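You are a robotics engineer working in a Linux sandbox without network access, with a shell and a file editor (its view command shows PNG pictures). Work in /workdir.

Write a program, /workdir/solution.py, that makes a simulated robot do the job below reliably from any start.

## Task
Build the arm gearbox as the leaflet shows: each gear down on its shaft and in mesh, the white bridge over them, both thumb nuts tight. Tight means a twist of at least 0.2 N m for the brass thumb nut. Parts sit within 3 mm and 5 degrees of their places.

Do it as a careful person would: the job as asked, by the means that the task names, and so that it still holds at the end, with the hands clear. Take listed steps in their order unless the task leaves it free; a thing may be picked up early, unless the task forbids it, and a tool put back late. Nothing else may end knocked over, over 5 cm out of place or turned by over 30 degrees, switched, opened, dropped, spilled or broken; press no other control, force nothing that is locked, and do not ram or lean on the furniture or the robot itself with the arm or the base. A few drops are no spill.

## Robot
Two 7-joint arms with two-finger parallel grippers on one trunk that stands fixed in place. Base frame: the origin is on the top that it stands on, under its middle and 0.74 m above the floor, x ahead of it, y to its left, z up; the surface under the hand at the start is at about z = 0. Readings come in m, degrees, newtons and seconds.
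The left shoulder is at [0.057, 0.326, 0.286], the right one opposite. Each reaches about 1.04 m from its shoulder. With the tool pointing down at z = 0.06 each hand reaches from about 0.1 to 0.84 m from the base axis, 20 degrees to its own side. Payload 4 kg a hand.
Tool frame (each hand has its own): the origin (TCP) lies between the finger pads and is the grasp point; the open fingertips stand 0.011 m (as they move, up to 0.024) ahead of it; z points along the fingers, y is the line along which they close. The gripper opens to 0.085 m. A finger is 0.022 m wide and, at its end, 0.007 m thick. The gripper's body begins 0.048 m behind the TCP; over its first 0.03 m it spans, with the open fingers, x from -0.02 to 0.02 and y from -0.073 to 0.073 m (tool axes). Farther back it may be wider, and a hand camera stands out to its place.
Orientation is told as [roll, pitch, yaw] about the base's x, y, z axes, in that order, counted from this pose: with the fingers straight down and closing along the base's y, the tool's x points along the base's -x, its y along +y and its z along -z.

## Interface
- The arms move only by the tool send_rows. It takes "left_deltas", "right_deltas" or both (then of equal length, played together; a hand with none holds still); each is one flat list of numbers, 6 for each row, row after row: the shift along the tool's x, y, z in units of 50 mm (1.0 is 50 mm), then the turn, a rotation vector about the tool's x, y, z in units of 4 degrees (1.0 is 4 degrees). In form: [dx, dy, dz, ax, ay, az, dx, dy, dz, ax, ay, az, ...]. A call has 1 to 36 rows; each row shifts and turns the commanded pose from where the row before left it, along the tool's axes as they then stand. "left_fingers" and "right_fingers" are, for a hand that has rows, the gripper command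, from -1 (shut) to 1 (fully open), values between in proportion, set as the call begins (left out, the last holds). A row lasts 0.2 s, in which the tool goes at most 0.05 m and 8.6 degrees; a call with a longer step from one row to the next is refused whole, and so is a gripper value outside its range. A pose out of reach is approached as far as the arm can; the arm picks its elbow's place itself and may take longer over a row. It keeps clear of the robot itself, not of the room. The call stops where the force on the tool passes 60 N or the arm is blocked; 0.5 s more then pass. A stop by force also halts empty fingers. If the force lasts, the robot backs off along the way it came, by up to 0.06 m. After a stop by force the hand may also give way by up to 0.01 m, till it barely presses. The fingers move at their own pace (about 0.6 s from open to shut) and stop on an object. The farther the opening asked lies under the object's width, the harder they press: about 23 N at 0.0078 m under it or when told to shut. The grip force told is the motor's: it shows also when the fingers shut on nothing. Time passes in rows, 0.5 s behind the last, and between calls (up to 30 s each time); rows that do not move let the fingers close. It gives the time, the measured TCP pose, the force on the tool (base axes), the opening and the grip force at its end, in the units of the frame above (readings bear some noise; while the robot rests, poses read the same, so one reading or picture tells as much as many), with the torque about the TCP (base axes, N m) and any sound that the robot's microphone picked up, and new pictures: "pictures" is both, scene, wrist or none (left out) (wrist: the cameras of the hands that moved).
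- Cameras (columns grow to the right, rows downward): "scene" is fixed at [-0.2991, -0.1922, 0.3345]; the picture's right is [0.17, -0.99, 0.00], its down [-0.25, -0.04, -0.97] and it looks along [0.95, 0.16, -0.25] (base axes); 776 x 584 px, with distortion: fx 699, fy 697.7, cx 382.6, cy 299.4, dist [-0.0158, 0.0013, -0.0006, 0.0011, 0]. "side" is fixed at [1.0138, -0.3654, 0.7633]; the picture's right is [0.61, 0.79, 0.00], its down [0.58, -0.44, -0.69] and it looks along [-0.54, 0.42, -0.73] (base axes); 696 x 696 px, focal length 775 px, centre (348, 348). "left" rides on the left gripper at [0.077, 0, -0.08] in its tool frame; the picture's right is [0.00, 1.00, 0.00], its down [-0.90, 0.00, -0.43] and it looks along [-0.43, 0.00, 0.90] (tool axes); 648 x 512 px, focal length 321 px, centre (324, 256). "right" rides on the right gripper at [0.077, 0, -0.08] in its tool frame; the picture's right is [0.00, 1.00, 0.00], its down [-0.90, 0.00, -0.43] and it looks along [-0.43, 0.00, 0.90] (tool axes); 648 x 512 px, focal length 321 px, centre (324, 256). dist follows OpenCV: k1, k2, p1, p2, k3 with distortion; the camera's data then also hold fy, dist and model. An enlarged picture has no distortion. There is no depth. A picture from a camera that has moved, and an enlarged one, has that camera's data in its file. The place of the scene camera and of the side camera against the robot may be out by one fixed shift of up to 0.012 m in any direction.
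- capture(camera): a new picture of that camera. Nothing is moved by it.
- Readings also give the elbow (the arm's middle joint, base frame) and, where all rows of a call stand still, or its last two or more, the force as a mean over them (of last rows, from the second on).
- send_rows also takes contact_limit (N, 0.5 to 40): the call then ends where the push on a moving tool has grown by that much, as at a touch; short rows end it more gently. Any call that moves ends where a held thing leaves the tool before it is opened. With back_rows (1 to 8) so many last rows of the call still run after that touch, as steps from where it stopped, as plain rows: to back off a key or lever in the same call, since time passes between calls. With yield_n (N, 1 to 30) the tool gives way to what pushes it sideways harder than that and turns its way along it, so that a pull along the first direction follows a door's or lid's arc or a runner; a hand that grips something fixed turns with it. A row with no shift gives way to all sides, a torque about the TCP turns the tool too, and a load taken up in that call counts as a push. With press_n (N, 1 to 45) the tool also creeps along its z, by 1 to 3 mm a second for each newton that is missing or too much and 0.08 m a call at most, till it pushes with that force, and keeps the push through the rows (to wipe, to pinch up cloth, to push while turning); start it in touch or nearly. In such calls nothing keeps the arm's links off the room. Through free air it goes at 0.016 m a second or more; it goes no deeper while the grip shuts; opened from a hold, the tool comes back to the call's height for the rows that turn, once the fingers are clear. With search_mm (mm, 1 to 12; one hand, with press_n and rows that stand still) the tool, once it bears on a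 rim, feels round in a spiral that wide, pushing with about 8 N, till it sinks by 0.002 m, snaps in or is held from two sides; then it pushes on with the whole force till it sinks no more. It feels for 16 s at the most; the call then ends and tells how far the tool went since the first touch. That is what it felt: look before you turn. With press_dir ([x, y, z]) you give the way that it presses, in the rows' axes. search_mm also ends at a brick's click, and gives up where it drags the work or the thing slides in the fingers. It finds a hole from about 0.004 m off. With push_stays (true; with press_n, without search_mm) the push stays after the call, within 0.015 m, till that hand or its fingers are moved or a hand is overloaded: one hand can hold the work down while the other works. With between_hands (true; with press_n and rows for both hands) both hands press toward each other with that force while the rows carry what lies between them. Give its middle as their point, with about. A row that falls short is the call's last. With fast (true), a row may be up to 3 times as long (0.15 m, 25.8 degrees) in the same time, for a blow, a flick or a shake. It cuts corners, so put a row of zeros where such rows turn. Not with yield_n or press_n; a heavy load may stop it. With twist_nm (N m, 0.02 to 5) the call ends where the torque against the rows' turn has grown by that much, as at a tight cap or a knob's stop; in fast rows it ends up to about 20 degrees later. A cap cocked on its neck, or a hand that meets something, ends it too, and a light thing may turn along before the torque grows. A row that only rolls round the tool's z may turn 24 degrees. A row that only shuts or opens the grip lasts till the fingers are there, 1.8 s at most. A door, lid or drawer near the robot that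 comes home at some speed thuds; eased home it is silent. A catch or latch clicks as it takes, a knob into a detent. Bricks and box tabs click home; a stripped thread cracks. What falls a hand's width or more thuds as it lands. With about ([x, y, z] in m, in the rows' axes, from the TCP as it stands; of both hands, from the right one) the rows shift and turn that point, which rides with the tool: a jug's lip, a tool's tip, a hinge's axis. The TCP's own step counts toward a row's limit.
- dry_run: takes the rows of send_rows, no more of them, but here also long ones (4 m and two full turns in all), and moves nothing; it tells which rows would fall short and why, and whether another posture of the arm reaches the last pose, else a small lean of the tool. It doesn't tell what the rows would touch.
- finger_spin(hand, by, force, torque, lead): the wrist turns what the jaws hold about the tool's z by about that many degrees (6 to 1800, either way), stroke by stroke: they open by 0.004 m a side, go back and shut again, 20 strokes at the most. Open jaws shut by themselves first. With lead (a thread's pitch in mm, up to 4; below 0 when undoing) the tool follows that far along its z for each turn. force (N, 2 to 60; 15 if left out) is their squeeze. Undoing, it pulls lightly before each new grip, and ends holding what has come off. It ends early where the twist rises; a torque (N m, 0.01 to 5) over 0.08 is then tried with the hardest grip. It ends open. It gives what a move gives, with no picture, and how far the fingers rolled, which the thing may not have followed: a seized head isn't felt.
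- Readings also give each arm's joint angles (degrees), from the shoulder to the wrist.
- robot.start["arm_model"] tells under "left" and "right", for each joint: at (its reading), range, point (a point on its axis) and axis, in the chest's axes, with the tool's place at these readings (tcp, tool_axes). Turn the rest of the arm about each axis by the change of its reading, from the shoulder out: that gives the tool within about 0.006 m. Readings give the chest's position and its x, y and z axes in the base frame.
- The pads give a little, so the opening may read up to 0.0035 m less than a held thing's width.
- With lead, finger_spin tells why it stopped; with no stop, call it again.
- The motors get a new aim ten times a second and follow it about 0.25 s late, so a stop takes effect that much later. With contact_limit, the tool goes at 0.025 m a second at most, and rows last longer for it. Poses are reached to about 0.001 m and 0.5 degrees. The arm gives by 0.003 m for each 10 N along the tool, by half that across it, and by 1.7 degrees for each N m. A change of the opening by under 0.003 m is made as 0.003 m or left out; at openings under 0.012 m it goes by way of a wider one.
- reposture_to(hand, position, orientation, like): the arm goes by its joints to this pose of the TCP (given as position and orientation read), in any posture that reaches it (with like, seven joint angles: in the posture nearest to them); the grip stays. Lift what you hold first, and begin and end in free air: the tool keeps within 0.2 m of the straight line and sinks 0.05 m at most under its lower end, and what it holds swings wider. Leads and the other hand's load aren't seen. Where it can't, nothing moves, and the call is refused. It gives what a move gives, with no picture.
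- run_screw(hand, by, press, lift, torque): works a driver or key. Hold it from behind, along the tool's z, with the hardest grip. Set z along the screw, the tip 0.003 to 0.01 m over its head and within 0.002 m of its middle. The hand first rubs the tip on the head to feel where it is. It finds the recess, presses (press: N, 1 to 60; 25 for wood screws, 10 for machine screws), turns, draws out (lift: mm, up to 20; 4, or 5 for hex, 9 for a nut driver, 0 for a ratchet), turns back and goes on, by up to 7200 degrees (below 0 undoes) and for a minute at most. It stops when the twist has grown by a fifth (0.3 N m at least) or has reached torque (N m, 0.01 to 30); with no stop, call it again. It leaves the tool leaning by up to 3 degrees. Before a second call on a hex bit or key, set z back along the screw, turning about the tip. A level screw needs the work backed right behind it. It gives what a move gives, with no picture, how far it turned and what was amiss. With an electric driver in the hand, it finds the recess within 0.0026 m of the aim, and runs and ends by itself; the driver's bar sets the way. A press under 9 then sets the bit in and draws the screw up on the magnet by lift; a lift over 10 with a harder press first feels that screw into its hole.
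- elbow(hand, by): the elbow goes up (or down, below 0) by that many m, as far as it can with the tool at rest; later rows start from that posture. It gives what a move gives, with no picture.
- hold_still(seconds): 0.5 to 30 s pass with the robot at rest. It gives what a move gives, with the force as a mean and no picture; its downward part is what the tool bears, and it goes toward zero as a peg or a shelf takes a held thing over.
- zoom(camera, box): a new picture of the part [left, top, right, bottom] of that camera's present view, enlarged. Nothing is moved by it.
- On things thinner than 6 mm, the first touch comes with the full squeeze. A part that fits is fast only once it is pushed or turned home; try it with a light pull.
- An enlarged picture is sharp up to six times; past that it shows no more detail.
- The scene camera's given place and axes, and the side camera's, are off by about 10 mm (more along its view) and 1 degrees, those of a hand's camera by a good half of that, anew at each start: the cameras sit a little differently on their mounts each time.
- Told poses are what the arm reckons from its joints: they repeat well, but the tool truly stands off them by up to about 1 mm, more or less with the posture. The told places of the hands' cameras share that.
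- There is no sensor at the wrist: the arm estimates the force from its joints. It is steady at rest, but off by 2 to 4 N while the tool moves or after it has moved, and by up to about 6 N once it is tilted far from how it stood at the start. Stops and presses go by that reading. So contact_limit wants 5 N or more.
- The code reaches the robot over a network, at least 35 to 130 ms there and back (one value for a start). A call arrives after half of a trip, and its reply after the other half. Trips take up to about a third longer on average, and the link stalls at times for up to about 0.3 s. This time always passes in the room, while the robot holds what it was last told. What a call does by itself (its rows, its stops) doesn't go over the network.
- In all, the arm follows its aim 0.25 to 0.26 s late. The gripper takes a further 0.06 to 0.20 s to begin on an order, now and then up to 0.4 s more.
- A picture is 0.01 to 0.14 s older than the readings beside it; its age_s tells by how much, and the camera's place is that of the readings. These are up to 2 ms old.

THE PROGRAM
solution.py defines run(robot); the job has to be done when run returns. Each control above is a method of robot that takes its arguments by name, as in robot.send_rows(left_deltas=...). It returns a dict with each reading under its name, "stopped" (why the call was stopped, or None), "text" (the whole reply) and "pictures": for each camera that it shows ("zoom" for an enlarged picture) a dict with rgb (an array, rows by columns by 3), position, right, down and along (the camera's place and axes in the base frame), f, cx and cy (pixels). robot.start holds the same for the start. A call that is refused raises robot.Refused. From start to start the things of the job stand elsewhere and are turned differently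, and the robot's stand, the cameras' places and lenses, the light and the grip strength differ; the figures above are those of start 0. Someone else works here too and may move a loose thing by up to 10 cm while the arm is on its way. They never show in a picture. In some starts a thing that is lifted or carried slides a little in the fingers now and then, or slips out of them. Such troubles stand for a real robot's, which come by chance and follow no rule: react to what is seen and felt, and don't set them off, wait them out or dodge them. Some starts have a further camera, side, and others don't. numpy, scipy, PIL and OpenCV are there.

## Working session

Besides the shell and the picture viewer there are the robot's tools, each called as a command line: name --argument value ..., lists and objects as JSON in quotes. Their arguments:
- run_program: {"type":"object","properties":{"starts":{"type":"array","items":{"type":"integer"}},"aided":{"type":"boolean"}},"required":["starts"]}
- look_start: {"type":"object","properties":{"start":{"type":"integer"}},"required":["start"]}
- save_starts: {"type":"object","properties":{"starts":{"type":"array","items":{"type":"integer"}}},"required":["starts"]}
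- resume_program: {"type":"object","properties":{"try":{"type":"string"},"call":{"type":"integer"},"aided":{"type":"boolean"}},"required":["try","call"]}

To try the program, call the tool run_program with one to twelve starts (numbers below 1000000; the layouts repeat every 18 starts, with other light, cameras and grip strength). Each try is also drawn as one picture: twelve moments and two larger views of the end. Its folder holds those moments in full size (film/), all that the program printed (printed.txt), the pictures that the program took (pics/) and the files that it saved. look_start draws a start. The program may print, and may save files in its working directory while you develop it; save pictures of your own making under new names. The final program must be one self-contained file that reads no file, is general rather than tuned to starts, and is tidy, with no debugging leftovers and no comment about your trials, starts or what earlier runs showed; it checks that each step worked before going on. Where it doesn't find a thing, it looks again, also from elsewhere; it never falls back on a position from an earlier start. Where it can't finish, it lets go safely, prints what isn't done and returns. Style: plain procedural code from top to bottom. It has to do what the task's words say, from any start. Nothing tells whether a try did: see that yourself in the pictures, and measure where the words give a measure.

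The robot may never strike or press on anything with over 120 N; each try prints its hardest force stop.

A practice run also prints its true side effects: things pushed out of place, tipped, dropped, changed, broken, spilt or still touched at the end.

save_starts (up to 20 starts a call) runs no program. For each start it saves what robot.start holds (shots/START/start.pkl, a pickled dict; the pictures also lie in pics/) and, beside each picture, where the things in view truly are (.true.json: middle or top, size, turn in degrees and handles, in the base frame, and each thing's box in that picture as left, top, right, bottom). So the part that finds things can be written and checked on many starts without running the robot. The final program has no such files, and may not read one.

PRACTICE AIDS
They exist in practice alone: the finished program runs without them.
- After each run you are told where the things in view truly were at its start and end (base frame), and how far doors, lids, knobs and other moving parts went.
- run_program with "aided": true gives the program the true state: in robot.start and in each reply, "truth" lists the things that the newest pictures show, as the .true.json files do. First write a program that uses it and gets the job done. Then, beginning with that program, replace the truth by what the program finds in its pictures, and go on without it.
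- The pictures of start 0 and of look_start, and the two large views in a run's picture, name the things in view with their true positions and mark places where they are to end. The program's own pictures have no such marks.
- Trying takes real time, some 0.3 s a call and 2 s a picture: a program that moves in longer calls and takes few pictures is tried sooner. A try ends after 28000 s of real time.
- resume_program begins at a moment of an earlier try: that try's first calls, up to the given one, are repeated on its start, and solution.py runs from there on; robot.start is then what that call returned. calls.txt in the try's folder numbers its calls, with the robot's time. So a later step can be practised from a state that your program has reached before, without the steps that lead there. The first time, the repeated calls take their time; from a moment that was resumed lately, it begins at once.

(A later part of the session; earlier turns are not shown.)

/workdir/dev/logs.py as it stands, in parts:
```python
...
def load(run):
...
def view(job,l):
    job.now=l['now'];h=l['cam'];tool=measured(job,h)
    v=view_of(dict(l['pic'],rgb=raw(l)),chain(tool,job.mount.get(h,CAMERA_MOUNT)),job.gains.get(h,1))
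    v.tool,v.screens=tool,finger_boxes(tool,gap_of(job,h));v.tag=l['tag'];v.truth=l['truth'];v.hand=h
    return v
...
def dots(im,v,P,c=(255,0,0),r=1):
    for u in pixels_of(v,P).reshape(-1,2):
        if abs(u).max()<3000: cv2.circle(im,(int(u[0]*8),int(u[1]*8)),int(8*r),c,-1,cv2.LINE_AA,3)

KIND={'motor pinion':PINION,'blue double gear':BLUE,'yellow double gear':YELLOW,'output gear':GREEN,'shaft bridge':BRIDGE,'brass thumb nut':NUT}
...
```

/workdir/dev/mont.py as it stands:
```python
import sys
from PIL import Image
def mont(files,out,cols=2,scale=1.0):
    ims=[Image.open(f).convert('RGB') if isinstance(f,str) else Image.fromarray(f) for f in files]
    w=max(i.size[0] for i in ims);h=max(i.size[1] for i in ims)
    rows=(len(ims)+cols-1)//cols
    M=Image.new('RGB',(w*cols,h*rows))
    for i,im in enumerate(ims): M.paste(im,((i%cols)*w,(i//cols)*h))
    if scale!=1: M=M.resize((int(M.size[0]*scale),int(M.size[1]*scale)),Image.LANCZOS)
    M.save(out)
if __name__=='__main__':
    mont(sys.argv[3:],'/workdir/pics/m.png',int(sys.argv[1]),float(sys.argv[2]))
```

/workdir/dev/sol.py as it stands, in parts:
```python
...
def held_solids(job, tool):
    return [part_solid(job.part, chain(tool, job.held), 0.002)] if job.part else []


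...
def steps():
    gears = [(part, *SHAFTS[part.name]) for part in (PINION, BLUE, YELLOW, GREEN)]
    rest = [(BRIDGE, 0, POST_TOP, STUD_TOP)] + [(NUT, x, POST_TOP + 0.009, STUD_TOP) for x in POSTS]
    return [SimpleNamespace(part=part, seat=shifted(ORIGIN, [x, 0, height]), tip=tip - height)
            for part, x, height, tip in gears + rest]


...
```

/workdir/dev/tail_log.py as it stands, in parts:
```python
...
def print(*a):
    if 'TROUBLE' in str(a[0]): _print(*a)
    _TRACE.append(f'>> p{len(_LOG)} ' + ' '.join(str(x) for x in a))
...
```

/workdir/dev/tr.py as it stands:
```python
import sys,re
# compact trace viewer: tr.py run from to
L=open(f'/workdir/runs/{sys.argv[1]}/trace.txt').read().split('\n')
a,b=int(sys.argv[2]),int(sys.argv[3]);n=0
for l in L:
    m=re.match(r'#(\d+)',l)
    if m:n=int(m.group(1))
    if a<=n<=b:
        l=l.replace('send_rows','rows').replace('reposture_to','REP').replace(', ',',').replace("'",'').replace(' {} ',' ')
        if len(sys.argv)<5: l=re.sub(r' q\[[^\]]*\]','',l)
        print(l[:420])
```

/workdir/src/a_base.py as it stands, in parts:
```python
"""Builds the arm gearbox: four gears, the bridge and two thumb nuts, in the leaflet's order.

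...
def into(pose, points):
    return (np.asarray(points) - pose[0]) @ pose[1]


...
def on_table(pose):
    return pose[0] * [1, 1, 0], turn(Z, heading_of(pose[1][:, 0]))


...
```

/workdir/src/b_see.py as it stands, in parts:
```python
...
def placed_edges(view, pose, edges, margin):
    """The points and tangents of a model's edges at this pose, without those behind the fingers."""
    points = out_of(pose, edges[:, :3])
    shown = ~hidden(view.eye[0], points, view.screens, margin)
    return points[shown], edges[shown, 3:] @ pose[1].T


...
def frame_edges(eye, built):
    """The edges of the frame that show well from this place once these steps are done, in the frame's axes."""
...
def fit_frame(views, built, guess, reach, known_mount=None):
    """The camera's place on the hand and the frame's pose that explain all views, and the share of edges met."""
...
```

```bash
cd /workdir; python3 dev/tr.py 018_start2 326 337; for s in 1 3 12; do grep -E ">>.*nut (low|sea|tur|insp)|finger_spin|>>.*frame moved" runs/018_start$s/trace.txt | tail -32 | sed -E "s/.*finger_spin ([a-z]+).*\} at (\[[^]]*\]) (\[[^]]*\]).* (q\[.*)/SPIN \1 \3 \4/; s/>> p[0-9]* //; s/thumb nut //; s/  */ /g; s/, z .*\(/ (/" | tr '\n' ';' ; echo; echo; done; grep -h -m1 "gap 0.014" runs/018_start{1,2,3,12}/trace.txt | sed 's/.*gap//;s/q.*//'
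```

```text
#326 p78 t=509.1 REP right at [0.3206,0.0123,0.18] [-0.5,-0.1,-59.9] F[-0.4,-1.3,0.1] T[0.23,-0.22,0.03] gap 0.0267 34.2 
>> p79 frame moved [ 1.2  0.4 -2.9] mm,z -3.8,[-1.1 -0.   0. ] (0.62)
#329 p79 t=511.1 REP right at [0.3227,0.0111,0.1799] [-1.0,0.1,-59.9] F[-1.1,-0.6,-0.1] T[0.04,-0.12,-0.01] gap 0.0267 33.8 
#330 p79 t=511.9 rows right at [0.323,0.0113,0.1691] [-1.1,0.1,-59.9] F[-0.4,-1.0,0.3] T[0.09,-0.01,-0.02] gap 0.0267 33.4 
>> p80 thumb nut in the fingers: slid [-0.   0.  -0.1] mm,turned [ 0.  -0.2 -0. ] (0.94)
#333 p80 t=514.5 rows right at [0.3222,0.0105,0.1514] [-0.9,0.5,-60.0] F[-0.8,-1.1,0.0] T[0.24,-0.25,0.08] gap 0.0267 34.0 
#334 p80 t=516.0 rows right {contact_limit: 6.0} at [0.3229,0.0109,0.1473] [-0.9,0.5,-59.9] F[-0.8,-1.7,1.4] T[0.2,-0.05,0.07] gap 0.0267 33.6 ["stopped in row 5 (right hand): the force on the tool changed by as much as was asked; the commanded pose now lies on the rows line,as far along as the tool got"]
>> p80 thumb nut lowered: [ 0.1  0.4 11.1] mm
#335 p80 t=527.1 rows right {press_n: 7,press_dir: [-0.008382260174305121,0.017394551213084516,0.9998135662724653],search_mm: 3} at [0.3195,0.0147,0.1448] [-1.0,-0.3,-60.2] F[0.8,1.6,0.6] T[0.17,0.03,0.1] gap 0.0267 33.9 [the right tool went since the first touch: [-0.0034,0.0036,-0.0026],stopped in row 2 (right hand): it sank and bears again,or is held from two sides; the commanded pose is now the measured one]
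>> p80 thumb nut searched: [-3.4 -2.8  8.5] mm
>> p80 TROUBLE the thumb nut did not go on
#337 p80 t=529.1 rows right at [0.3199,0.011,0.1781] [-1.1,-0.5,-60.3] F[-0.2,-3.1,-10.6] T[0.31,-0.23,-0.04] gap 0.0273 33.4 
Traceback (most recent call last):
  File "solution.py",line 1306,in build
    slip_on(job,job.working,step)
    ~~~~~~~^^^^^^^^^^^^^^^^^^^^^^^^
  File "solution.py",line 1226,in slip_on
    raise Trouble(f"the {name} did not go on")
<run_path>.Trouble: the thumb nut did not go on

During handling of the above exception,another exception occurred:

Traceback (most recent call last):
  File "solution.py",line 1397,in run
    try: _run(_Spy(robot))
         ~~~~^^^^^^^^^^^^^
  File "solution.py",line 1341,in run
    work(new_job(robot))
    ~~~~^^^^^^^^^^^^^^^^
  File "solution.py",line 1336,in work
    build(job,step)
    ~~~~~^^^^^^^^^^^
  File "solution.py",line 1319,in build
    recover(job)
    ~~~~~~~^^^^^
  File "solution.py",line 1289,in recover
    rise(job,hand)
    ~~~~^^^^^^^^^^^
  File "solution.py",line 344,in rise
    move(job,hand,at_height(job.aim[hand],TRAVEL_Z))
    ~~~~^^^^^^^^^^^^^^^^^^^^^^^^^^^^^^^^^^^^^^^^^^^^^^^
  File "solution.py",line 296,in move
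    raise Trouble(f"the {hand} hand did not get there ({stopped})")
<run_path>.Trouble: the right hand did not get there (the hand fell short)


frame moved [-0.8 -0. -0.7] mm (0.68);frame moved [1.1 0.2 1.1] mm (0.67);frame moved [-0.2 0.9 0.7] mm (0.75);frame moved [ 1.1 -1.2 -0.3] mm (0.81);frame moved [-0.7 -0.3 -0.7] mm (0.64);lowered: [-0.1 0.2 6.7] mm;turned: [0.4 0.5 6.2] mm;frame moved [-0. 0.5 0.4] mm (0.71);inspected: [-0.2 -0.3 5.8] mm (0.94);SPIN right [0.6, -0.1, 134.2] q[77, 40, 18, 81, -13, 62, -102] ['fingers rolled: 900.0', 'strokes: 6'];frame moved [ 0. -0.3 -0.2] mm (0.75);inspected: [-0.6 -0.9 3.8] mm (0.94);SPIN right [0.0, -0.8, 134.3] q[76, 40, 17, 82, -14, 60, -102] ['fingers rolled: 900.0', 'strokes: 6'];frame moved [-0.4 -0. 0.3] mm (0.75);inspected: [-0.6 -0.8 0.9] mm (0.92);SPIN right [0.1, 0.0, 140.9] q[87, 42, 36, 82, -26, 64, -86] ['fingers rolled: 222.0', 'strokes: 3', 'stopped: the twist at the wrist rose to the torque asked for'];frame moved [ 0. -0.2 0. ] mm (0.76);inspected: [-0.6 -0.7 0.4] mm (0.94);frame moved [-0.1 -2.5 -0.3] mm (0.83);lowered: [ 0.4 -0.4 5.2] mm;turned: [ 0.8 -0.4 4.9] mm;frame moved [ 0.2 0.2 -0.1] mm (0.81);inspected: [-0.1 -0.4 5.2] mm (0.90);SPIN left [1.2, 2.6, 14.7] q[26, 35, -47, 104, 28, 55, 80] ['fingers rolled: 900.0', 'strokes: 6'];frame moved [0.2 2.5 0.2] mm (0.84);inspected: [ 0. -0.9 1.8] mm (0.90);SPIN left [0.5, 1.1, 14.2] q[27, 34, -47, 106, 30, 54, 79] ['fingers rolled: 900.0', 'strokes: 6'];frame moved [ 0.2 -2.9 -0. ] mm (0.87);inspected: [ 0.1 -0.2 0.2] mm (0.91);SPIN left [0.7, 2.2, 16.8] q[25, 35, -49, 105, 30, 54, 77] ['fingers rolled: 226.0', 'strokes: 3', 'stopped: the twist at the wrist rose to the torque asked for'];frame moved [-0.2 2.8 0.1] mm (0.83);inspected: [ 0.2 -0.3 -1. ] mm (0.91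);

frame moved [-0.1 0.7 -0.6] mm (0.66);lowered: [-0.4 -0.3 6.7] mm;turned: [-0.1 0. 6.4] mm;frame moved [-0.1 -0.4 0.4] mm (0.68);inspected: [-0.2 -0.2 6.1] mm (0.92);SPIN right [0.4, -0.6, 135.1] q[76, 39, 17, 82, -13, 61, -101] ['fingers rolled: 900.0', 'strokes: 6'];frame moved [-0.2 0.6 -0.2] mm (0.69);inspected: [-0.4 0. 3.5] mm (0.94);SPIN right [0.4, 1.0, 135.8] q[78, 40, 18, 81, -12, 61, -102] ['fingers rolled: 900.0', 'strokes: 6'];frame moved [-0.2 -0.2 0.3] mm (0.68);inspected: [-0.1 -0.3 0.8] mm (0.94);SPIN right [-0.1, -0.4, 89.0] q[90, 44, 42, 83, -31, 64, -134] ['fingers rolled: 406.0', 'strokes: 4', 'stopped: the twist at the wrist rose to the torque asked for'];frame moved [-0.1 0.2 -0.1] mm (0.70);inspected: [-0.3 -0.4 0.4] mm (0.94);frame moved [ 0. -3.9 -0.2] mm (0.73);inspected: [0. 0. 0.] mm (0.00);frame moved [0.8 2.6 0.5] mm (0.86);inspected: [0. 0. 0.] mm (0.00);frame moved [ 0.3 -3. -0.7] mm (0.85);lowered: [-0.1 -0.2 5.4] mm;turned: [ 0.1 -0.4 5.1] mm;frame moved [-0. 3.2 0.7] mm (0.89);inspected: [ 0.1 -0.1 4.7] mm (0.90);SPIN left [-0.3, 0.3, 15.0] q[27, 34, -47, 107, 30, 53, 78] ['fingers rolled: 900.0', 'strokes: 6'];frame moved [-0.1 -3.1 -0.1] mm (0.81);inspected: [ 0. -0.1 2.3] mm (0.89);SPIN left [0.9, 1.8, 14.7] q[26, 35, -47, 105, 29, 54, 79] ['fingers rolled: 900.0', 'strokes: 6'];frame moved [ 0.3 2.7 -0.1] mm (0.90);inspected: [-0.1 -0.2 -0.2] mm (0.94);SPIN left [-0.2, 0.7, -31.1] q[21, 40, -59, 106, 40, 58, 115] ['fingers rolled: 587.0', 'strokes: 5', 'stopped: the twist at the wrist rose to the torque asked for'];frame moved [ 0. -2.5 -0. ] mm (0.81);inspected: [ 0.1 -0.1 -1. ] mm (0.90);

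frame moved [-1.4 0.4 -1.1] mm (0.59);frame moved [1.7 0.1 1.1] mm (0.57);frame moved [0.3 1.1 0.5] mm (0.60);frame moved [-0.4 -0.9 -0.5] mm (0.85);frame moved [-0.4 0.7 -0.2] mm (0.51);lowered: [-0.2 -0.2 6.4] mm;turned: [0.2 0.3 6.1] mm;frame moved [-0.2 0.1 0.3] mm (0.75);inspected: [ 0.1 -0.6 5.8] mm (0.92);SPIN right [-0.7, -0.1, 135.0] q[71, 36, 19, 88, -13, 57, -94] ['fingers rolled: 900.0', 'strokes: 6'];frame moved [-0.4 -0.4 0. ] mm (0.73);inspected: [-0.1 -0.6 3.4] mm (0.91);SPIN right [0.0, -1.0, 135.4] q[70, 37, 18, 88, -14, 58, -92] ['fingers rolled: 900.0', 'strokes: 6'];frame moved [-0.3 -0. -0.2] mm (0.72);inspected: [-0.1 -0.6 1.3] mm (0.92);SPIN right [0.3, 0.1, 97.2] q[86, 43, 46, 88, -33, 64, -115] ['fingers rolled: 203.0', 'strokes: 3', 'stopped: the twist at the wrist rose to the torque asked for'];frame moved [-0. -0.3 0.1] mm (0.72);inspected: [-0.2 -0.3 0.2] mm (0.91);frame moved [ 0.6 -1.5 -0.3] mm (0.82);lowered: [0.2 0.2 5.7] mm;turned: [ 0.2 -0.5 5.2] mm;frame moved [ 0.6 -0.2 0.3] mm (0.91);inspected: [ 0.2 -0.2 4.9] mm (0.90);SPIN left [0.7, 1.8, 14.5] q[30, 41, -44, 92, 29, 61, 84] ['fingers rolled: 900.0', 'strokes: 6'];frame moved [ 0.1 0.5 -0. ] mm (0.91);inspected: [ 0.2 -0.3 2.8] mm (0.89);SPIN left [0.8, 1.2, 15.5] q[31, 41, -42, 92, 29, 60, 83] ['fingers rolled: 900.0', 'strokes: 6'];frame moved [ 0.1 -0.3 -0.1] mm (0.92);inspected: [ 0.3 -1.4 -1.5] mm (0.88);SPIN left [0.1, 0.8, 21.2] q[30, 41, -44, 93, 31, 59, 76] ['fingers rolled: 218.0', 'strokes: 3', 'stopped: the twist at the wrist rose to the torque asked for'];frame moved [ 0.1 -0.3 0. ] mm (0.89);inspected: [ 0.2 -1.4 -1.9] mm (0.86);

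 0.0145 39.2 
 0.0144 33.2 
 0.0149 23.0 
```

```bash
cd /workdir/dev; grep ">>" ../runs/018_start2/trace.txt | tail -14 | cut -c4-120; cat > t_track.py <<'E'
import sys
from logs import *
NAME={p.name:p for p in KIND.values()}
def setup(job,l,extra=None):
    st=l['state'];job.part=NAME.get(st['part']);job.held=st['held'];job.frame=st['frame']
    n=st['built']+(job.part is None);v=view(job,l);v.screens+=held_solids(job,v.tool)
    return v,steps()[:n]
if __name__=='__main__':
  ims=[]
  for spec in sys.argv[1:]:
    run,i=spec.split(':');job,log=load(run);l=log[int(i)];v,built=setup(job,l)
    _,f,s=fit_frame([v],built,on_table(job.frame),.006,job.mount[l['cam']])
    print(spec,(1000*f[0]).round(1),Rotation.from_matrix(on_table(job.board)[1].T@f[1]).as_rotvec(degrees=True).round(1),round(s,2))
    im=v.rgb.clip(0,255).astype(np.uint8).copy();dots(im,v,placed_edges(v,f,frame_edges(into(f,v.eye[0]),built),.002)[0],(255,0,0),1.2);ims.append(im)
  mont(ims,'/workdir/pics/m.png',2)
E
grep -n "frame moved \[0.2 2.5" ../runs/018_start1/trace.txt | cut -c1-90; python3 t_track.py 018_start2:78 018_start1:$(($(grep "frame moved \[0.2 2.5" ../runs/018_start1/trace.txt | sed 's/>> p\([0-9]*\).*/\1/')-1))
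```

```text
p68 bridge in the fingers: slid [-0.  -0.4  1.9] mm, turned [-0.1 -4.5 -0.1] (0.95)
p69 frame moved [-0.5  0.9 -1. ] mm, z -0.6, [ 0.3  0.1 -0.1] (0.72)
p70 bridge in the fingers: slid [-0. -0. -0.] mm, turned [-0.1  0.   0. ] (0.95)
p70 bridge lowered: [-0.4 -0.2  0.5] mm
p71 frame moved [-0.3 -1.4 -0.2] mm, z -0.9, [-0.6 -0.   0. ] (0.76)
p72 bridge inspected: [0.1 0.  0.2] mm (0.81)
p76 thumb nut at [ 0.472  -0.0147  0.0092], tilted 0 (0.97)
p77 thumb nut before the fingers: off by [-0.   0.2 -0.6] mm (0.95)
p78 thumb nut in the fingers: slid [ 0.1 -0.  -0. ] mm, turned [-0.   0.3 -0. ] (0.84)
p79 frame moved [ 1.2  0.4 -2.9] mm, z -3.8, [-1.1 -0.   0. ] (0.62)
p80 thumb nut in the fingers: slid [-0.   0.  -0.1] mm, turned [ 0.  -0.2 -0. ] (0.94)
p80 thumb nut lowered: [ 0.1  0.4 11.1] mm
p80 thumb nut searched: [-3.4 -2.8  8.5] mm
p80 TROUBLE the thumb nut did not go on
327:>> p105 frame moved [0.2 2.5 0.2] mm, z 0.1, [-0.8 -0.3  0.2] (0.84)
018_start2:78 [319.4 -80.8  -3.9] [-1.2 -0.  -0. ] 0.65
018_start1:104 [269.6  70.5   0. ] [-0.8 -0.3 -0.1] 0.84
```

View /workdir/pics/m.png

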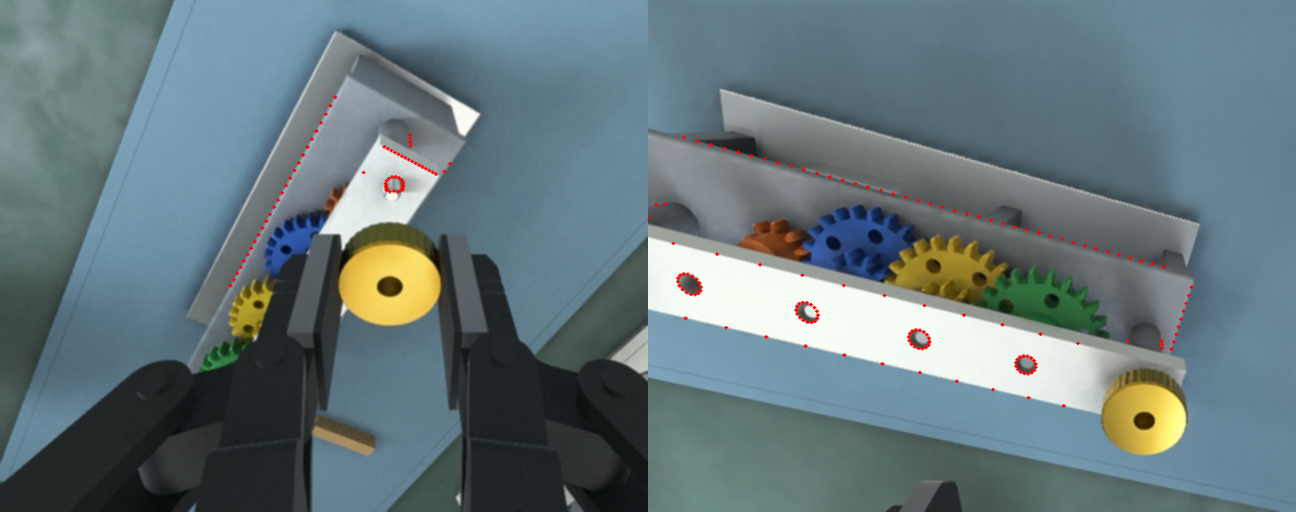

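```bash
cd /workdir; grep finger_spin runs/018_start1/trace.txt | cut -c1-40; cat > solution.py <<'E'
import numpy as np
def yaw(robot):
    t = robot.capture(camera="right").get("truth") or []
    return [x['yaw'] for x in t if 'nut' in x['name'] and x['centre'][2] > .1][0]
def run(robot):
    R = lambda rows, **k: robot.send_rows(right_deltas=rows, **k)
    roll = lambda d, n: [0, 0, 0, 0, 0, d / 4 / n] * n
    R(roll(-120, 8)); R([0]*12, right_fingers=-1); R(roll(120, 8)); R([0]*12, right_fingers=-.15)
    R(roll(-120, 8)); R([0]*12, right_fingers=-1); R(roll(50, 4)); R([0]*12, right_fingers=-.15)
    print(yaw(robot))
    for T in (0.1, 0.1, 0.15, 0.2, 0.25, 0.3, 0.35, 0.4, 0.5, 0.6, 0.8, 1.5):
        out = []
        for i in range(3):
            a = R([0]*12, right_fingers=-1)
            b = R(roll(24, 12), twist_nm=T)
            c = R([0]*12, right_fingers=-.15)
            d = (a['right_orientation'][2] - c['right_orientation'][2] + 180) % 360 - 180
            out.append(f"{'S' if b['stopped'] else '-'} roll {d:.0f} Tz {b['right_wrist_torque'][2]:.2f}/{c['right_wrist_torque'][2]:.2f} yaw {yaw(robot):.0f}" + ''.join(l for l in b['text'].split('\n') if 'sound' in l))
            R(roll(-d - 7, 2))
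        print(T, ' | '.join(out))
E
```

```text
#336 p81 t=578.9 finger_spin right {'by'
#349 p83 t=662.8 finger_spin right {'by'
#362 p85 t=702.4 finger_spin right {'by'
#450 p104 t=904.8 finger_spin left {'by'
#464 p106 t=988.9 finger_spin left {'by'
#478 p108 t=1027.5 finger_spin left {'by
```

resume_program --try "018_start1" --call 349 --aided true

```text
start 1: the program ran to its end; ended at 896 s after 189 calls; force stops 0; side effects: none; picture: runs/019_start1/film.png
truly, at the start (base frame, m): motor pinion middle [0.231, -0.25, 0.019], turned 15.0 degrees; blue double gear middle [0.232, 0.415, 0.019], turned 30.0 degrees; yellow double gear middle [0.299, -0.086, 0.019], turned -84.0 degrees; output gear middle [0.344, 0.402, 0.019], turned 41.0 degrees; shaft bridge middle [0.37, -0.155, 0.025], turned -90.0 degrees; brass thumb nut middle [0.422, 0.085, 0.017], turned -142.0 degrees; brass thumb nut middle [0.457, 0.337, 0.012], turned -58.0 degrees; gearbox leaflet middle [0.606, 0.057, 0.133], turned -90.0 degrees; gearbox frame middle [0.27, 0.07, 0.065], turned -90.0 degrees; gearbox board middle [0.3, 0.07, 0.01], turned -90.0 degrees
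truly, at the end (base frame, m): motor pinion middle [0.271, 0.124, 0.074], turned -178.0 degrees; blue double gear middle [0.271, 0.089, 0.074], turned -127.0 degrees; yellow double gear middle [0.271, 0.055, 0.084], turned -32.0 degrees; output gear middle [0.271, 0.021, 0.093], turned -68.0 degrees; shaft bridge middle [0.271, 0.072, 0.108], turned -90.0 degrees; brass thumb nut middle [0.271, 0.164, 0.119], turned -91.0 degrees; brass thumb nut middle [0.458, 0.337, 0.012], turned -56.0 degrees; gearbox frame middle [0.271, 0.072, 0.065], turned -90.0 degrees; gearbox board middle [0.3, 0.07, 0.01], turned -90.0 degrees; gearbox leaflet middle [0.606, 0.057, 0.133], turned -90.0 degrees
-20.0
0.1 - roll 24 Tz -0.06/-0.04 yaw -44 | S roll 4 Tz -0.11/-0.08 yaw -47 | S roll 2 Tz -0.06/-0.04 yaw -49
0.1 S roll 15 Tz -0.11/-0.02 yaw -64 | S roll 0 Tz -0.05/-0.01 yaw -63 | S roll 0 Tz -0.16/-0.08 yaw -63
0.15 S roll 4 Tz -0.07/-0.06 yaw -67 | S roll 4 Tz -0.24/-0.16 yaw -67 | S roll 1 Tz -0.07/-0.01 yaw -66
0.2 S roll 0 Tz -0.03/0.00 yaw -67 | S roll 2 Tz -0.10/0.01 yaw -71 | S roll 7 Tz -0.25/-0.06 yaw -71
0.25 S roll 1 Tz -0.29/-0.09 yaw -70 | S roll 1 Tz -0.13/-0.02 yaw -73 | S roll 1 Tz -0.23/-0.09 yaw -73
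0.3 S roll 8 Tz -0.02/0.03 yaw -74 | S roll 17 Tz -0.12/-0.02 yaw -75 | S roll 1 Tz -0.19/-0.10 yaw -77
0.35 S roll 5 Tz -0.13/-0.04 yaw -77 | S roll 17 Tz -0.08/-0.02 yaw -80 | - roll 24 Tz 0.28/-0.05 yaw -81
0.4 S roll 2 Tz 0.00/-0.07 yaw -82 | S roll 8 Tz -0.02/-0.07 yaw -82 | S roll 15 Tz -0.11/-0.05 yaw -82
0.5 - roll 24 Tz 0.27/-0.06 yaw -83 | - roll 24 Tz 0.07/-0.06 yaw -87 | S roll 10 Tz -0.07/0.07 yaw -87
0.6 - roll 24 Tz 0.35/0.06 yaw -88 | - roll 24 Tz 0.16/-0.05 yaw -88 | - roll 24 Tz -0.05/-0.14 yaw -89
0.8 - roll 24 Tz 0.19/-0.02 yaw -89 | - roll 24 Tz 0.40/0.00 yaw -90 | - roll 24 Tz 0.07/-0.12 yaw -90
1.5 - roll 24 Tz 0.07/-0.09 yaw -90 | - roll 24 Tz 0.21/-0.01 yaw -91 | - roll 24 Tz 0.37/0.00 yaw -91
```

```bash
cd /workdir; cat > solution.py <<'E'
import numpy as np
def yaw(robot):
    t = robot.capture(camera="scene").get("truth") or []
    return [(x['yaw'], x['centre'][:2]) for x in t if 'nut' in x['name']][1]
def run(robot):
    R = lambda rows, **k: robot.send_rows(right_deltas=rows, **k)
    roll = lambda d, n: [0, 0, 0, 0, 0, d / 4 / n] * n
    R(roll(-200, 12))
    def spin(by, f, t):
        r = robot.finger_spin(hand='right', by=by, force=f, torque=t, lead=1.0)
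        print(by, f, t, r['clock'], r['right_position'], r['right_joint angles'][2::4], [l[:70] for l in r['text'].split('\n') if not l.startswith(('clock', 'left', 'right', 'chest'))], yaw(robot))
    def test(T):
        a = R([0]*12, right_fingers=-1); b = R(roll(36, 12), twist_nm=T); c = R([0]*12, right_fingers=-.15)
        d = (a['right_orientation'][2] - c['right_orientation'][2] + 180) % 360 - 180
        print('  test', T, bool(b['stopped']), round(d), yaw(robot)); R(roll(-d - .1, 3))
    spin(330, 15, .35)
    for i in range(4): spin(90, 15, .25)
    test(.2); test(.25); test(.3)
    for i in range(3):
        spin(90, 15, .35); spin(90, 15, .25)
    test(.2); test(.25); test(.3)
    for i in range(2):
        spin(90, 60, .35); spin(90, 60, .25)
    test(.2); test(.25); test(.3)
E
```

```text
(no output)
```

resume_program --try "013_start0" --call 250 --aided true

```text
start 0: the program ran to its end; ended at 1105 s after 76 calls; force stops 0; side effects: none; picture: runs/020_start0/film.png
truly, at the start (base frame, m): motor pinion middle [0.699, -0.119, 0.019], turned 94.0 degrees; blue double gear middle [0.422, -0.127, 0.019], turned -27.0 degrees; yellow double gear middle [0.575, 0.124, 0.019], turned -127.0 degrees; output gear middle [0.186, -0.048, 0.019], turned -31.0 degrees; shaft bridge middle [0.755, 0.07, 0.025], turned 0.0 degrees; brass thumb nut middle [0.406, 0.077, 0.017], turned -105.0 degrees; brass thumb nut middle [0.285, 0.07, 0.017], turned 0.0 degrees; gearbox leaflet middle [0.527, 0.304, 0.133], turned 2.0 degrees; gearbox frame middle [0.53, -0.03, 0.065], turned 0.0 degrees; gearbox board middle [0.53, 0.0, 0.01], turned 0.0 degrees
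truly, at the end (base frame, m): motor pinion middle [0.48, -0.03, 0.074], turned -24.0 degrees; blue double gear middle [0.514, -0.03, 0.074], turned -5.0 degrees; yellow double gear middle [0.548, -0.031, 0.084], turned 179.0 degrees; output gear middle [0.583, -0.031, 0.093], turned -92.0 degrees; shaft bridge middle [0.532, -0.031, 0.107], turned -1.0 degrees; brass thumb nut middle [0.439, -0.028, 0.119], turned -175.0 degrees; brass thumb nut middle [0.623, -0.032, 0.119], turned -102.0 degrees; gearbox frame middle [0.531, -0.03, 0.065], turned -1.0 degrees; gearbox board middle [0.53, 0.0, 0.01], turned 0.0 degrees; gearbox leaflet middle [0.527, 0.304, 0.133], turned 2.0 degrees
622, -0.029])
90 15 0.25 805.9 [0.622, -0.0286, 0.1359] [14.3, -142.1] ['fingers rolled: 90.0', 'strokes: 2'] (-69.0, [0.622, -0.029])
90 15 0.25 826.6 [0.6219, -0.0288, 0.136] [3.7, -90.6] ['fingers rolled: 38.0', 'strokes: 2', 'stopped: the twist at the wrist rose to the torque asked for'] (-79.0, [0.622, -0.029])
90 15 0.25 856.1 [0.6217, -0.0286, 0.136] [9.1, -107.3] ['fingers rolled: 61.0', 'strokes: 4', 'stopped: the twist at the wrist rose to the torque asked for'] (-97.0, [0.622, -0.029])
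90 15 0.25 867.6 [0.6218, -0.0291, 0.136] [9.7, -108.8] ['fingers rolled: 2.0', 'strokes: 2', 'stopped: the twist at the wrist rose to the torque asked for'] (-98.0, [0.622, -0.03])
  test 0.2 True 0 (-98.0, [0.622, -0.03])
  test 0.25 True 30 (-99.0, [0.622, -0.03])
  test 0.3 False 36 (-99.0, [0.622, -0.03])
90 15 0.35 905.3 [0.6226, -0.0295, 0.1359] [21.3, -132.9] ['fingers rolled: 90.0', 'strokes: 3'] (-99.0, [0.622, -0.031])
90 15 0.25 916.9 [0.6226, -0.0297, 0.1358] [22.0, -135.3] ['fingers rolled: 1.0', 'strokes: 2', 'stopped: the twist at the wrist rose to the torque asked for'] (-99.0, [0.622, -0.031])
90 15 0.35 932.2 [0.6237, -0.03, 0.1358] [28.5, -162.0] ['fingers rolled: 90.0', 'strokes: 2'] (-100.0, [0.622, -0.031])
90 15 0.25 950.4 [0.6222, -0.0298, 0.136] [16.2, -109.1] ['fingers rolled: 2.0', 'strokes: 2', 'stopped: the twist at the wrist rose to the torque asked for'] (-100.0, [0.623, -0.031])
90 15 0.35 965.3 [0.6224, -0.031, 0.1361] [22.8, -135.8] ['fingers rolled: 90.0', 'strokes: 2'] (-100.0, [0.623, -0.031])
90 15 0.25 987.6 [0.6222, -0.0313, 0.1361] [29.3, -162.1] ['fingers rolled: 90.0', 'strokes: 3'] (-100.0, [0.623, -0.031])
  test 0.2 True 0 (-100.0, [0.623, -0.031])
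  test 0.25 False 33 (-101.0, [0.623, -0.033])
  test 0.3 True 32 (-101.0, [0.623, -0.032])
90 60 0.35 1034.2 [0.6226, -0.0318, 0.1357] [67.2, -117.4] ['fingers rolled: 90.0', 'strokes: 2'] (-101.0, [0.623, -0.032])
90 60 0.25 1047.1 [0.6228, -0.0315, 0.1357] [66.7, -122.1] ['fingers rolled: 1.0', 'strokes: 2', 'stopped: the twist at the wrist rose to the torque asked for'] (-101.0, [0.623, -0.032])
90 60 0.35 1063.7 [0.6229, -0.0314, 0.135] [52.9, -156.3] ['fingers rolled: 90.0', 'strokes: 2'] (-101.0, [0.623, -0.032])
90 60 0.25 1088.8 [0.6225, -0.0315, 0.1356] [39.0, -130.6] ['fingers rolled: 90.0', 'strokes: 2'] (-101.0, [0.623, -0.032])
  test 0.2 True 0 (-101.0, [0.623, -0.032])
  test 0.25 True 0 (-101.0, [0.623, -0.032])
  test 0.3 True 30 (-102.0, [0.623, -0.032])
```

```bash
cd /workdir; cat > solution.py <<'E'
import numpy as np
def yaw(robot):
    t = robot.capture(camera="scene").get("truth") or []
    return [(x['yaw'], x['centre'][:2]) for x in t if 'nut' in x['name']][1]
def run(robot):
    R = lambda rows, **k: robot.send_rows(right_deltas=rows, **k)
    roll = lambda d, n: [0, 0, 0, 0, 0, d / 4 / n] * n
    R(roll(-200, 12))
    def spin(by, f, t):
        r = robot.finger_spin(hand='right', by=by, force=f, torque=t, lead=1.0)
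        print(by, f, t, r['right_position'], [l[:70] for l in r['text'].split('\n') if not l.startswith(('clock', 'left', 'right', 'chest'))], yaw(robot))
        R(roll(r['right_joint angles'][6] - 60, 12))
    def stroke(d, n, **k):
        a = R([0]*12, right_fingers=-1); b = R(roll(d, n), **k); c = R([0]*12, right_fingers=-.15)
        print('  stroke', d, n, k, bool(b['stopped']), c['right_position'], yaw(robot)); R(roll(c['right_joint angles'][6] - 60, 8))
    spin(400, 15, .35)
    for i in range(3): stroke(60, 20)
    for i in range(3): stroke(120, 15)
    for i in range(3): stroke(120, 6)
    R([0, 0, -.05, 0, 0, 0])
    for i in range(2): stroke(60, 20)
    for i in range(2): stroke(120, 6)
    for i in range(2): stroke(120, 15, press_n=5)
    spin(200, 60, .35); spin(200, 60, .35)
E
```

```text
(no output)
```

resume_program --try "013_start0" --call 250 --aided true

```text
start 0: the program ran to its end; ended at 976 s after 86 calls; force stops 0; side effects: none; picture: runs/021_start0/film.png
truly, at the start (base frame, m): motor pinion middle [0.699, -0.119, 0.019], turned 94.0 degrees; blue double gear middle [0.422, -0.127, 0.019], turned -27.0 degrees; yellow double gear middle [0.575, 0.124, 0.019], turned -127.0 degrees; output gear middle [0.186, -0.048, 0.019], turned -31.0 degrees; shaft bridge middle [0.755, 0.07, 0.025], turned 0.0 degrees; brass thumb nut middle [0.406, 0.077, 0.017], turned -105.0 degrees; brass thumb nut middle [0.285, 0.07, 0.017], turned 0.0 degrees; gearbox leaflet middle [0.527, 0.304, 0.133], turned 2.0 degrees; gearbox frame middle [0.53, -0.03, 0.065], turned 0.0 degrees; gearbox board middle [0.53, 0.0, 0.01], turned 0.0 degrees
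truly, at the end (base frame, m): motor pinion middle [0.476, -0.036, 0.074], turned -24.0 degrees; blue double gear middle [0.51, -0.036, 0.074], turned -4.0 degrees; yellow double gear middle [0.545, -0.036, 0.084], turned 180.0 degrees; output gear middle [0.579, -0.037, 0.093], turned -91.0 degrees; shaft bridge middle [0.528, -0.036, 0.107], turned 0.0 degrees; brass thumb nut middle [0.435, -0.036, 0.119], turned -174.0 degrees; brass thumb nut middle [0.619, -0.037, 0.119], turned -152.0 degrees; gearbox frame middle [0.527, -0.036, 0.065], turned 0.0 degrees; gearbox board middle [0.53, 0.0, 0.01], turned 0.0 degrees; gearbox leaflet middle [0.527, 0.304, 0.133], turned 2.0 degrees
400 15 0.35 [0.6217, -0.0285, 0.136] ['fingers rolled: 400.0', 'strokes: 4'] (-50.0, [0.622, -0.029])
  stroke 60 20 {} False [0.6219, -0.0284, 0.1358] (-95.0, [0.622, -0.03])
  stroke 60 20 {} False [0.6221, -0.0282, 0.1359] (-123.0, [0.621, -0.032])
  stroke 60 20 {} False [0.6214, -0.0289, 0.1358] (-133.0, [0.621, -0.032])
  stroke 120 15 {} False [0.6205, -0.031, 0.1357] (-133.0, [0.621, -0.032])
  stroke 120 15 {} False [0.6202, -0.0307, 0.136] (-134.0, [0.621, -0.032])
  stroke 120 15 {} False [0.6216, -0.0284, 0.1354] (-135.0, [0.621, -0.033])
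  stroke 120 6 {} False [0.6232, -0.0326, 0.1355] (-135.0, [0.622, -0.033])
  stroke 120 6 {} False [0.6211, -0.0317, 0.1357] (-135.0, [0.622, -0.032])
  stroke 120 6 {} False [0.6216, -0.0283, 0.136] (-135.0, [0.622, -0.032])
  stroke 60 20 {} False [0.6227, -0.0315, 0.139] (-135.0, [0.622, -0.032])
  stroke 60 20 {} False [0.6215, -0.028, 0.139] (-135.0, [0.622, -0.032])
  stroke 120 6 {} False [0.6232, -0.0321, 0.1391] (-135.0, [0.622, -0.032])
  stroke 120 6 {} False [0.6218, -0.0289, 0.1387] (-135.0, [0.622, -0.032])
  stroke 120 15 {'press_n': 5} False [0.6202, -0.0287, 0.1358] (-137.0, [0.622, -0.032])
  stroke 120 15 {'press_n': 5} False [0.6213, -0.0326, 0.1356] (-153.0, [0.622, -0.033])
200 60 0.35 [0.6228, -0.0346, 0.1385] ['fingers rolled: 117.0', 'strokes: 3', 'stopped: it turns too hard, or the strokes slip, at about 0.23 N m'] (-155.0, [0.616, -0.038])
200 60 0.35 [0.6193, -0.0375, 0.1389] ['fingers rolled: 200.0', 'strokes: 2'] (-152.0, [0.619, -0.037])
```

```bash
cd /workdir; cat > solution.py <<'E'
import numpy as np
def yaw(robot):
    t = robot.capture(camera="scene").get("truth") or []
    return [x['yaw'] for x in t if 'nut' in x['name']][1]
def run(robot):
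    R = lambda rows, **k: robot.send_rows(right_deltas=rows, **k)
    roll = lambda d, n: [0, 0, 0, 0, 0, d / 4 / n] * n
    R(roll(-200, 12))
    r = robot.finger_spin(hand='right', by=390, force=15, torque=.35, lead=1.0)
    R(roll(r['right_joint angles'][6] - 140, 12))
    R([0]*12, right_fingers=-1)
    out = []
    for i in range(34):
        b = R(roll(8, 1))
        v = [b] + [robot.hold_still(seconds=s) for s in (.5, .5, 2, 10)]
        T = [x['right_wrist_torque'][2] for x in v]
        out.append(f"{b['right_orientation'][2]:.0f} {yaw(robot):.0f} g{1e4*b['right_finger_gap']:.0f} F{np.hypot(*b['right_force'][:2]):.0f} T{100*T[0]:.0f} d" + ','.join(f"{100*(t-T[-1]):.0f}" for t in T[:-1]))
    print('; '.join(out))
E
```

```text
(no output)
```

resume_program --try "013_start0" --call 250 --aided true

```text
start 0: the program ran to its end; ended at 1359 s after 208 calls; force stops 0; side effects: gb nut1 is still touched; picture: runs/022_start0/film.png
truly, at the start (base frame, m): motor pinion middle [0.699, -0.119, 0.019], turned 94.0 degrees; blue double gear middle [0.422, -0.127, 0.019], turned -27.0 degrees; yellow double gear middle [0.575, 0.124, 0.019], turned -127.0 degrees; output gear middle [0.186, -0.048, 0.019], turned -31.0 degrees; shaft bridge middle [0.755, 0.07, 0.025], turned 0.0 degrees; brass thumb nut middle [0.406, 0.077, 0.017], turned -105.0 degrees; brass thumb nut middle [0.285, 0.07, 0.017], turned 0.0 degrees; gearbox leaflet middle [0.527, 0.304, 0.133], turned 2.0 degrees; gearbox frame middle [0.53, -0.03, 0.065], turned 0.0 degrees; gearbox board middle [0.53, 0.0, 0.01], turned 0.0 degrees
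truly, at the end (base frame, m): motor pinion middle [0.478, -0.029, 0.074], turned -25.0 degrees; blue double gear middle [0.513, -0.03, 0.074], turned -5.0 degrees; yellow double gear middle [0.547, -0.031, 0.084], turned 179.0 degrees; output gear middle [0.581, -0.032, 0.093], turned -92.0 degrees; shaft bridge middle [0.53, -0.031, 0.107], turned -1.0 degrees; brass thumb nut middle [0.438, -0.028, 0.119], turned -175.0 degrees; brass thumb nut middle [0.622, -0.033, 0.119], turned -146.0 degrees; gearbox frame middle [0.53, -0.031, 0.065], turned -1.0 degrees; gearbox board middle [0.529, 0.001, 0.01], turned 0.0 degrees; gearbox leaflet middle [0.527, 0.304, 0.133], turned 2.0 degrees
-10 -48 g268 F2 T-7 d-2,-3,-4,-3; -18 -56 g268 F1 T-6 d2,0,-1,0; -26 -64 g268 F1 T9 d-1,-3,-3,0; -34 -72 g268 F1 T-1 d2,0,0,-1; -42 -79 g268 F1 T28 d19,10,11,10; -50 -86 g268 F2 T10 d4,1,1,1; -58 -94 g268 F1 T17 d7,0,0,0; -66 -102 g268 F2 T17 d7,3,1,1; -74 -108 g268 F1 T17 d15,4,3,2; -83 -108 g268 F0 T18 d11,-8,-9,-5; -90 -108 g265 F3 T-1 d4,2,-21,-8; -98 -108 g265 F3 T4 d20,16,15,12; -106 -108 g268 F4 T27 d10,5,4,2; -114 -108 g268 F3 T5 d7,5,4,3; -122 -109 g260 F4 T12 d30,29,15,8; -130 -112 g265 F2 T8 d-8,-14,-14,-17; -138 -117 g265 F4 T21 d-6,-8,-11,-14; -146 -123 g268 F4 T21 d7,3,2,1; -154 -124 g268 F4 T13 d8,4,3,3; -162 -124 g265 F4 T-16 d3,4,4,-4; -170 -124 g260 F6 T17 d16,15,11,7; -178 -124 g268 F4 T16 d10,7,6,3; 174 -124 g268 F6 T22 d11,9,7,3; 165 -124 g265 F5 T-4 d7,5,5,3; 158 -127 g260 F5 T18 d13,3,3,2; 150 -133 g265 F2 T3 d9,3,2,1; 142 -141 g265 F4 T26 d18,14,2,-5; 134 -141 g268 F1 T29 d5,-1,-1,-1; 126 -142 g268 F2 T4 d7,4,2,3; 118 -141 g265 F2 T-18 d2,2,1,1; 110 -143 g265 F3 T12 d3,2,2,0; 102 -146 g268 F2 T2 d8,-12,-3,-6; 94 -146 g268 F5 T11 d12,8,6,7; 85 -146 g268 F4 T-5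 d11,7,3,0
```

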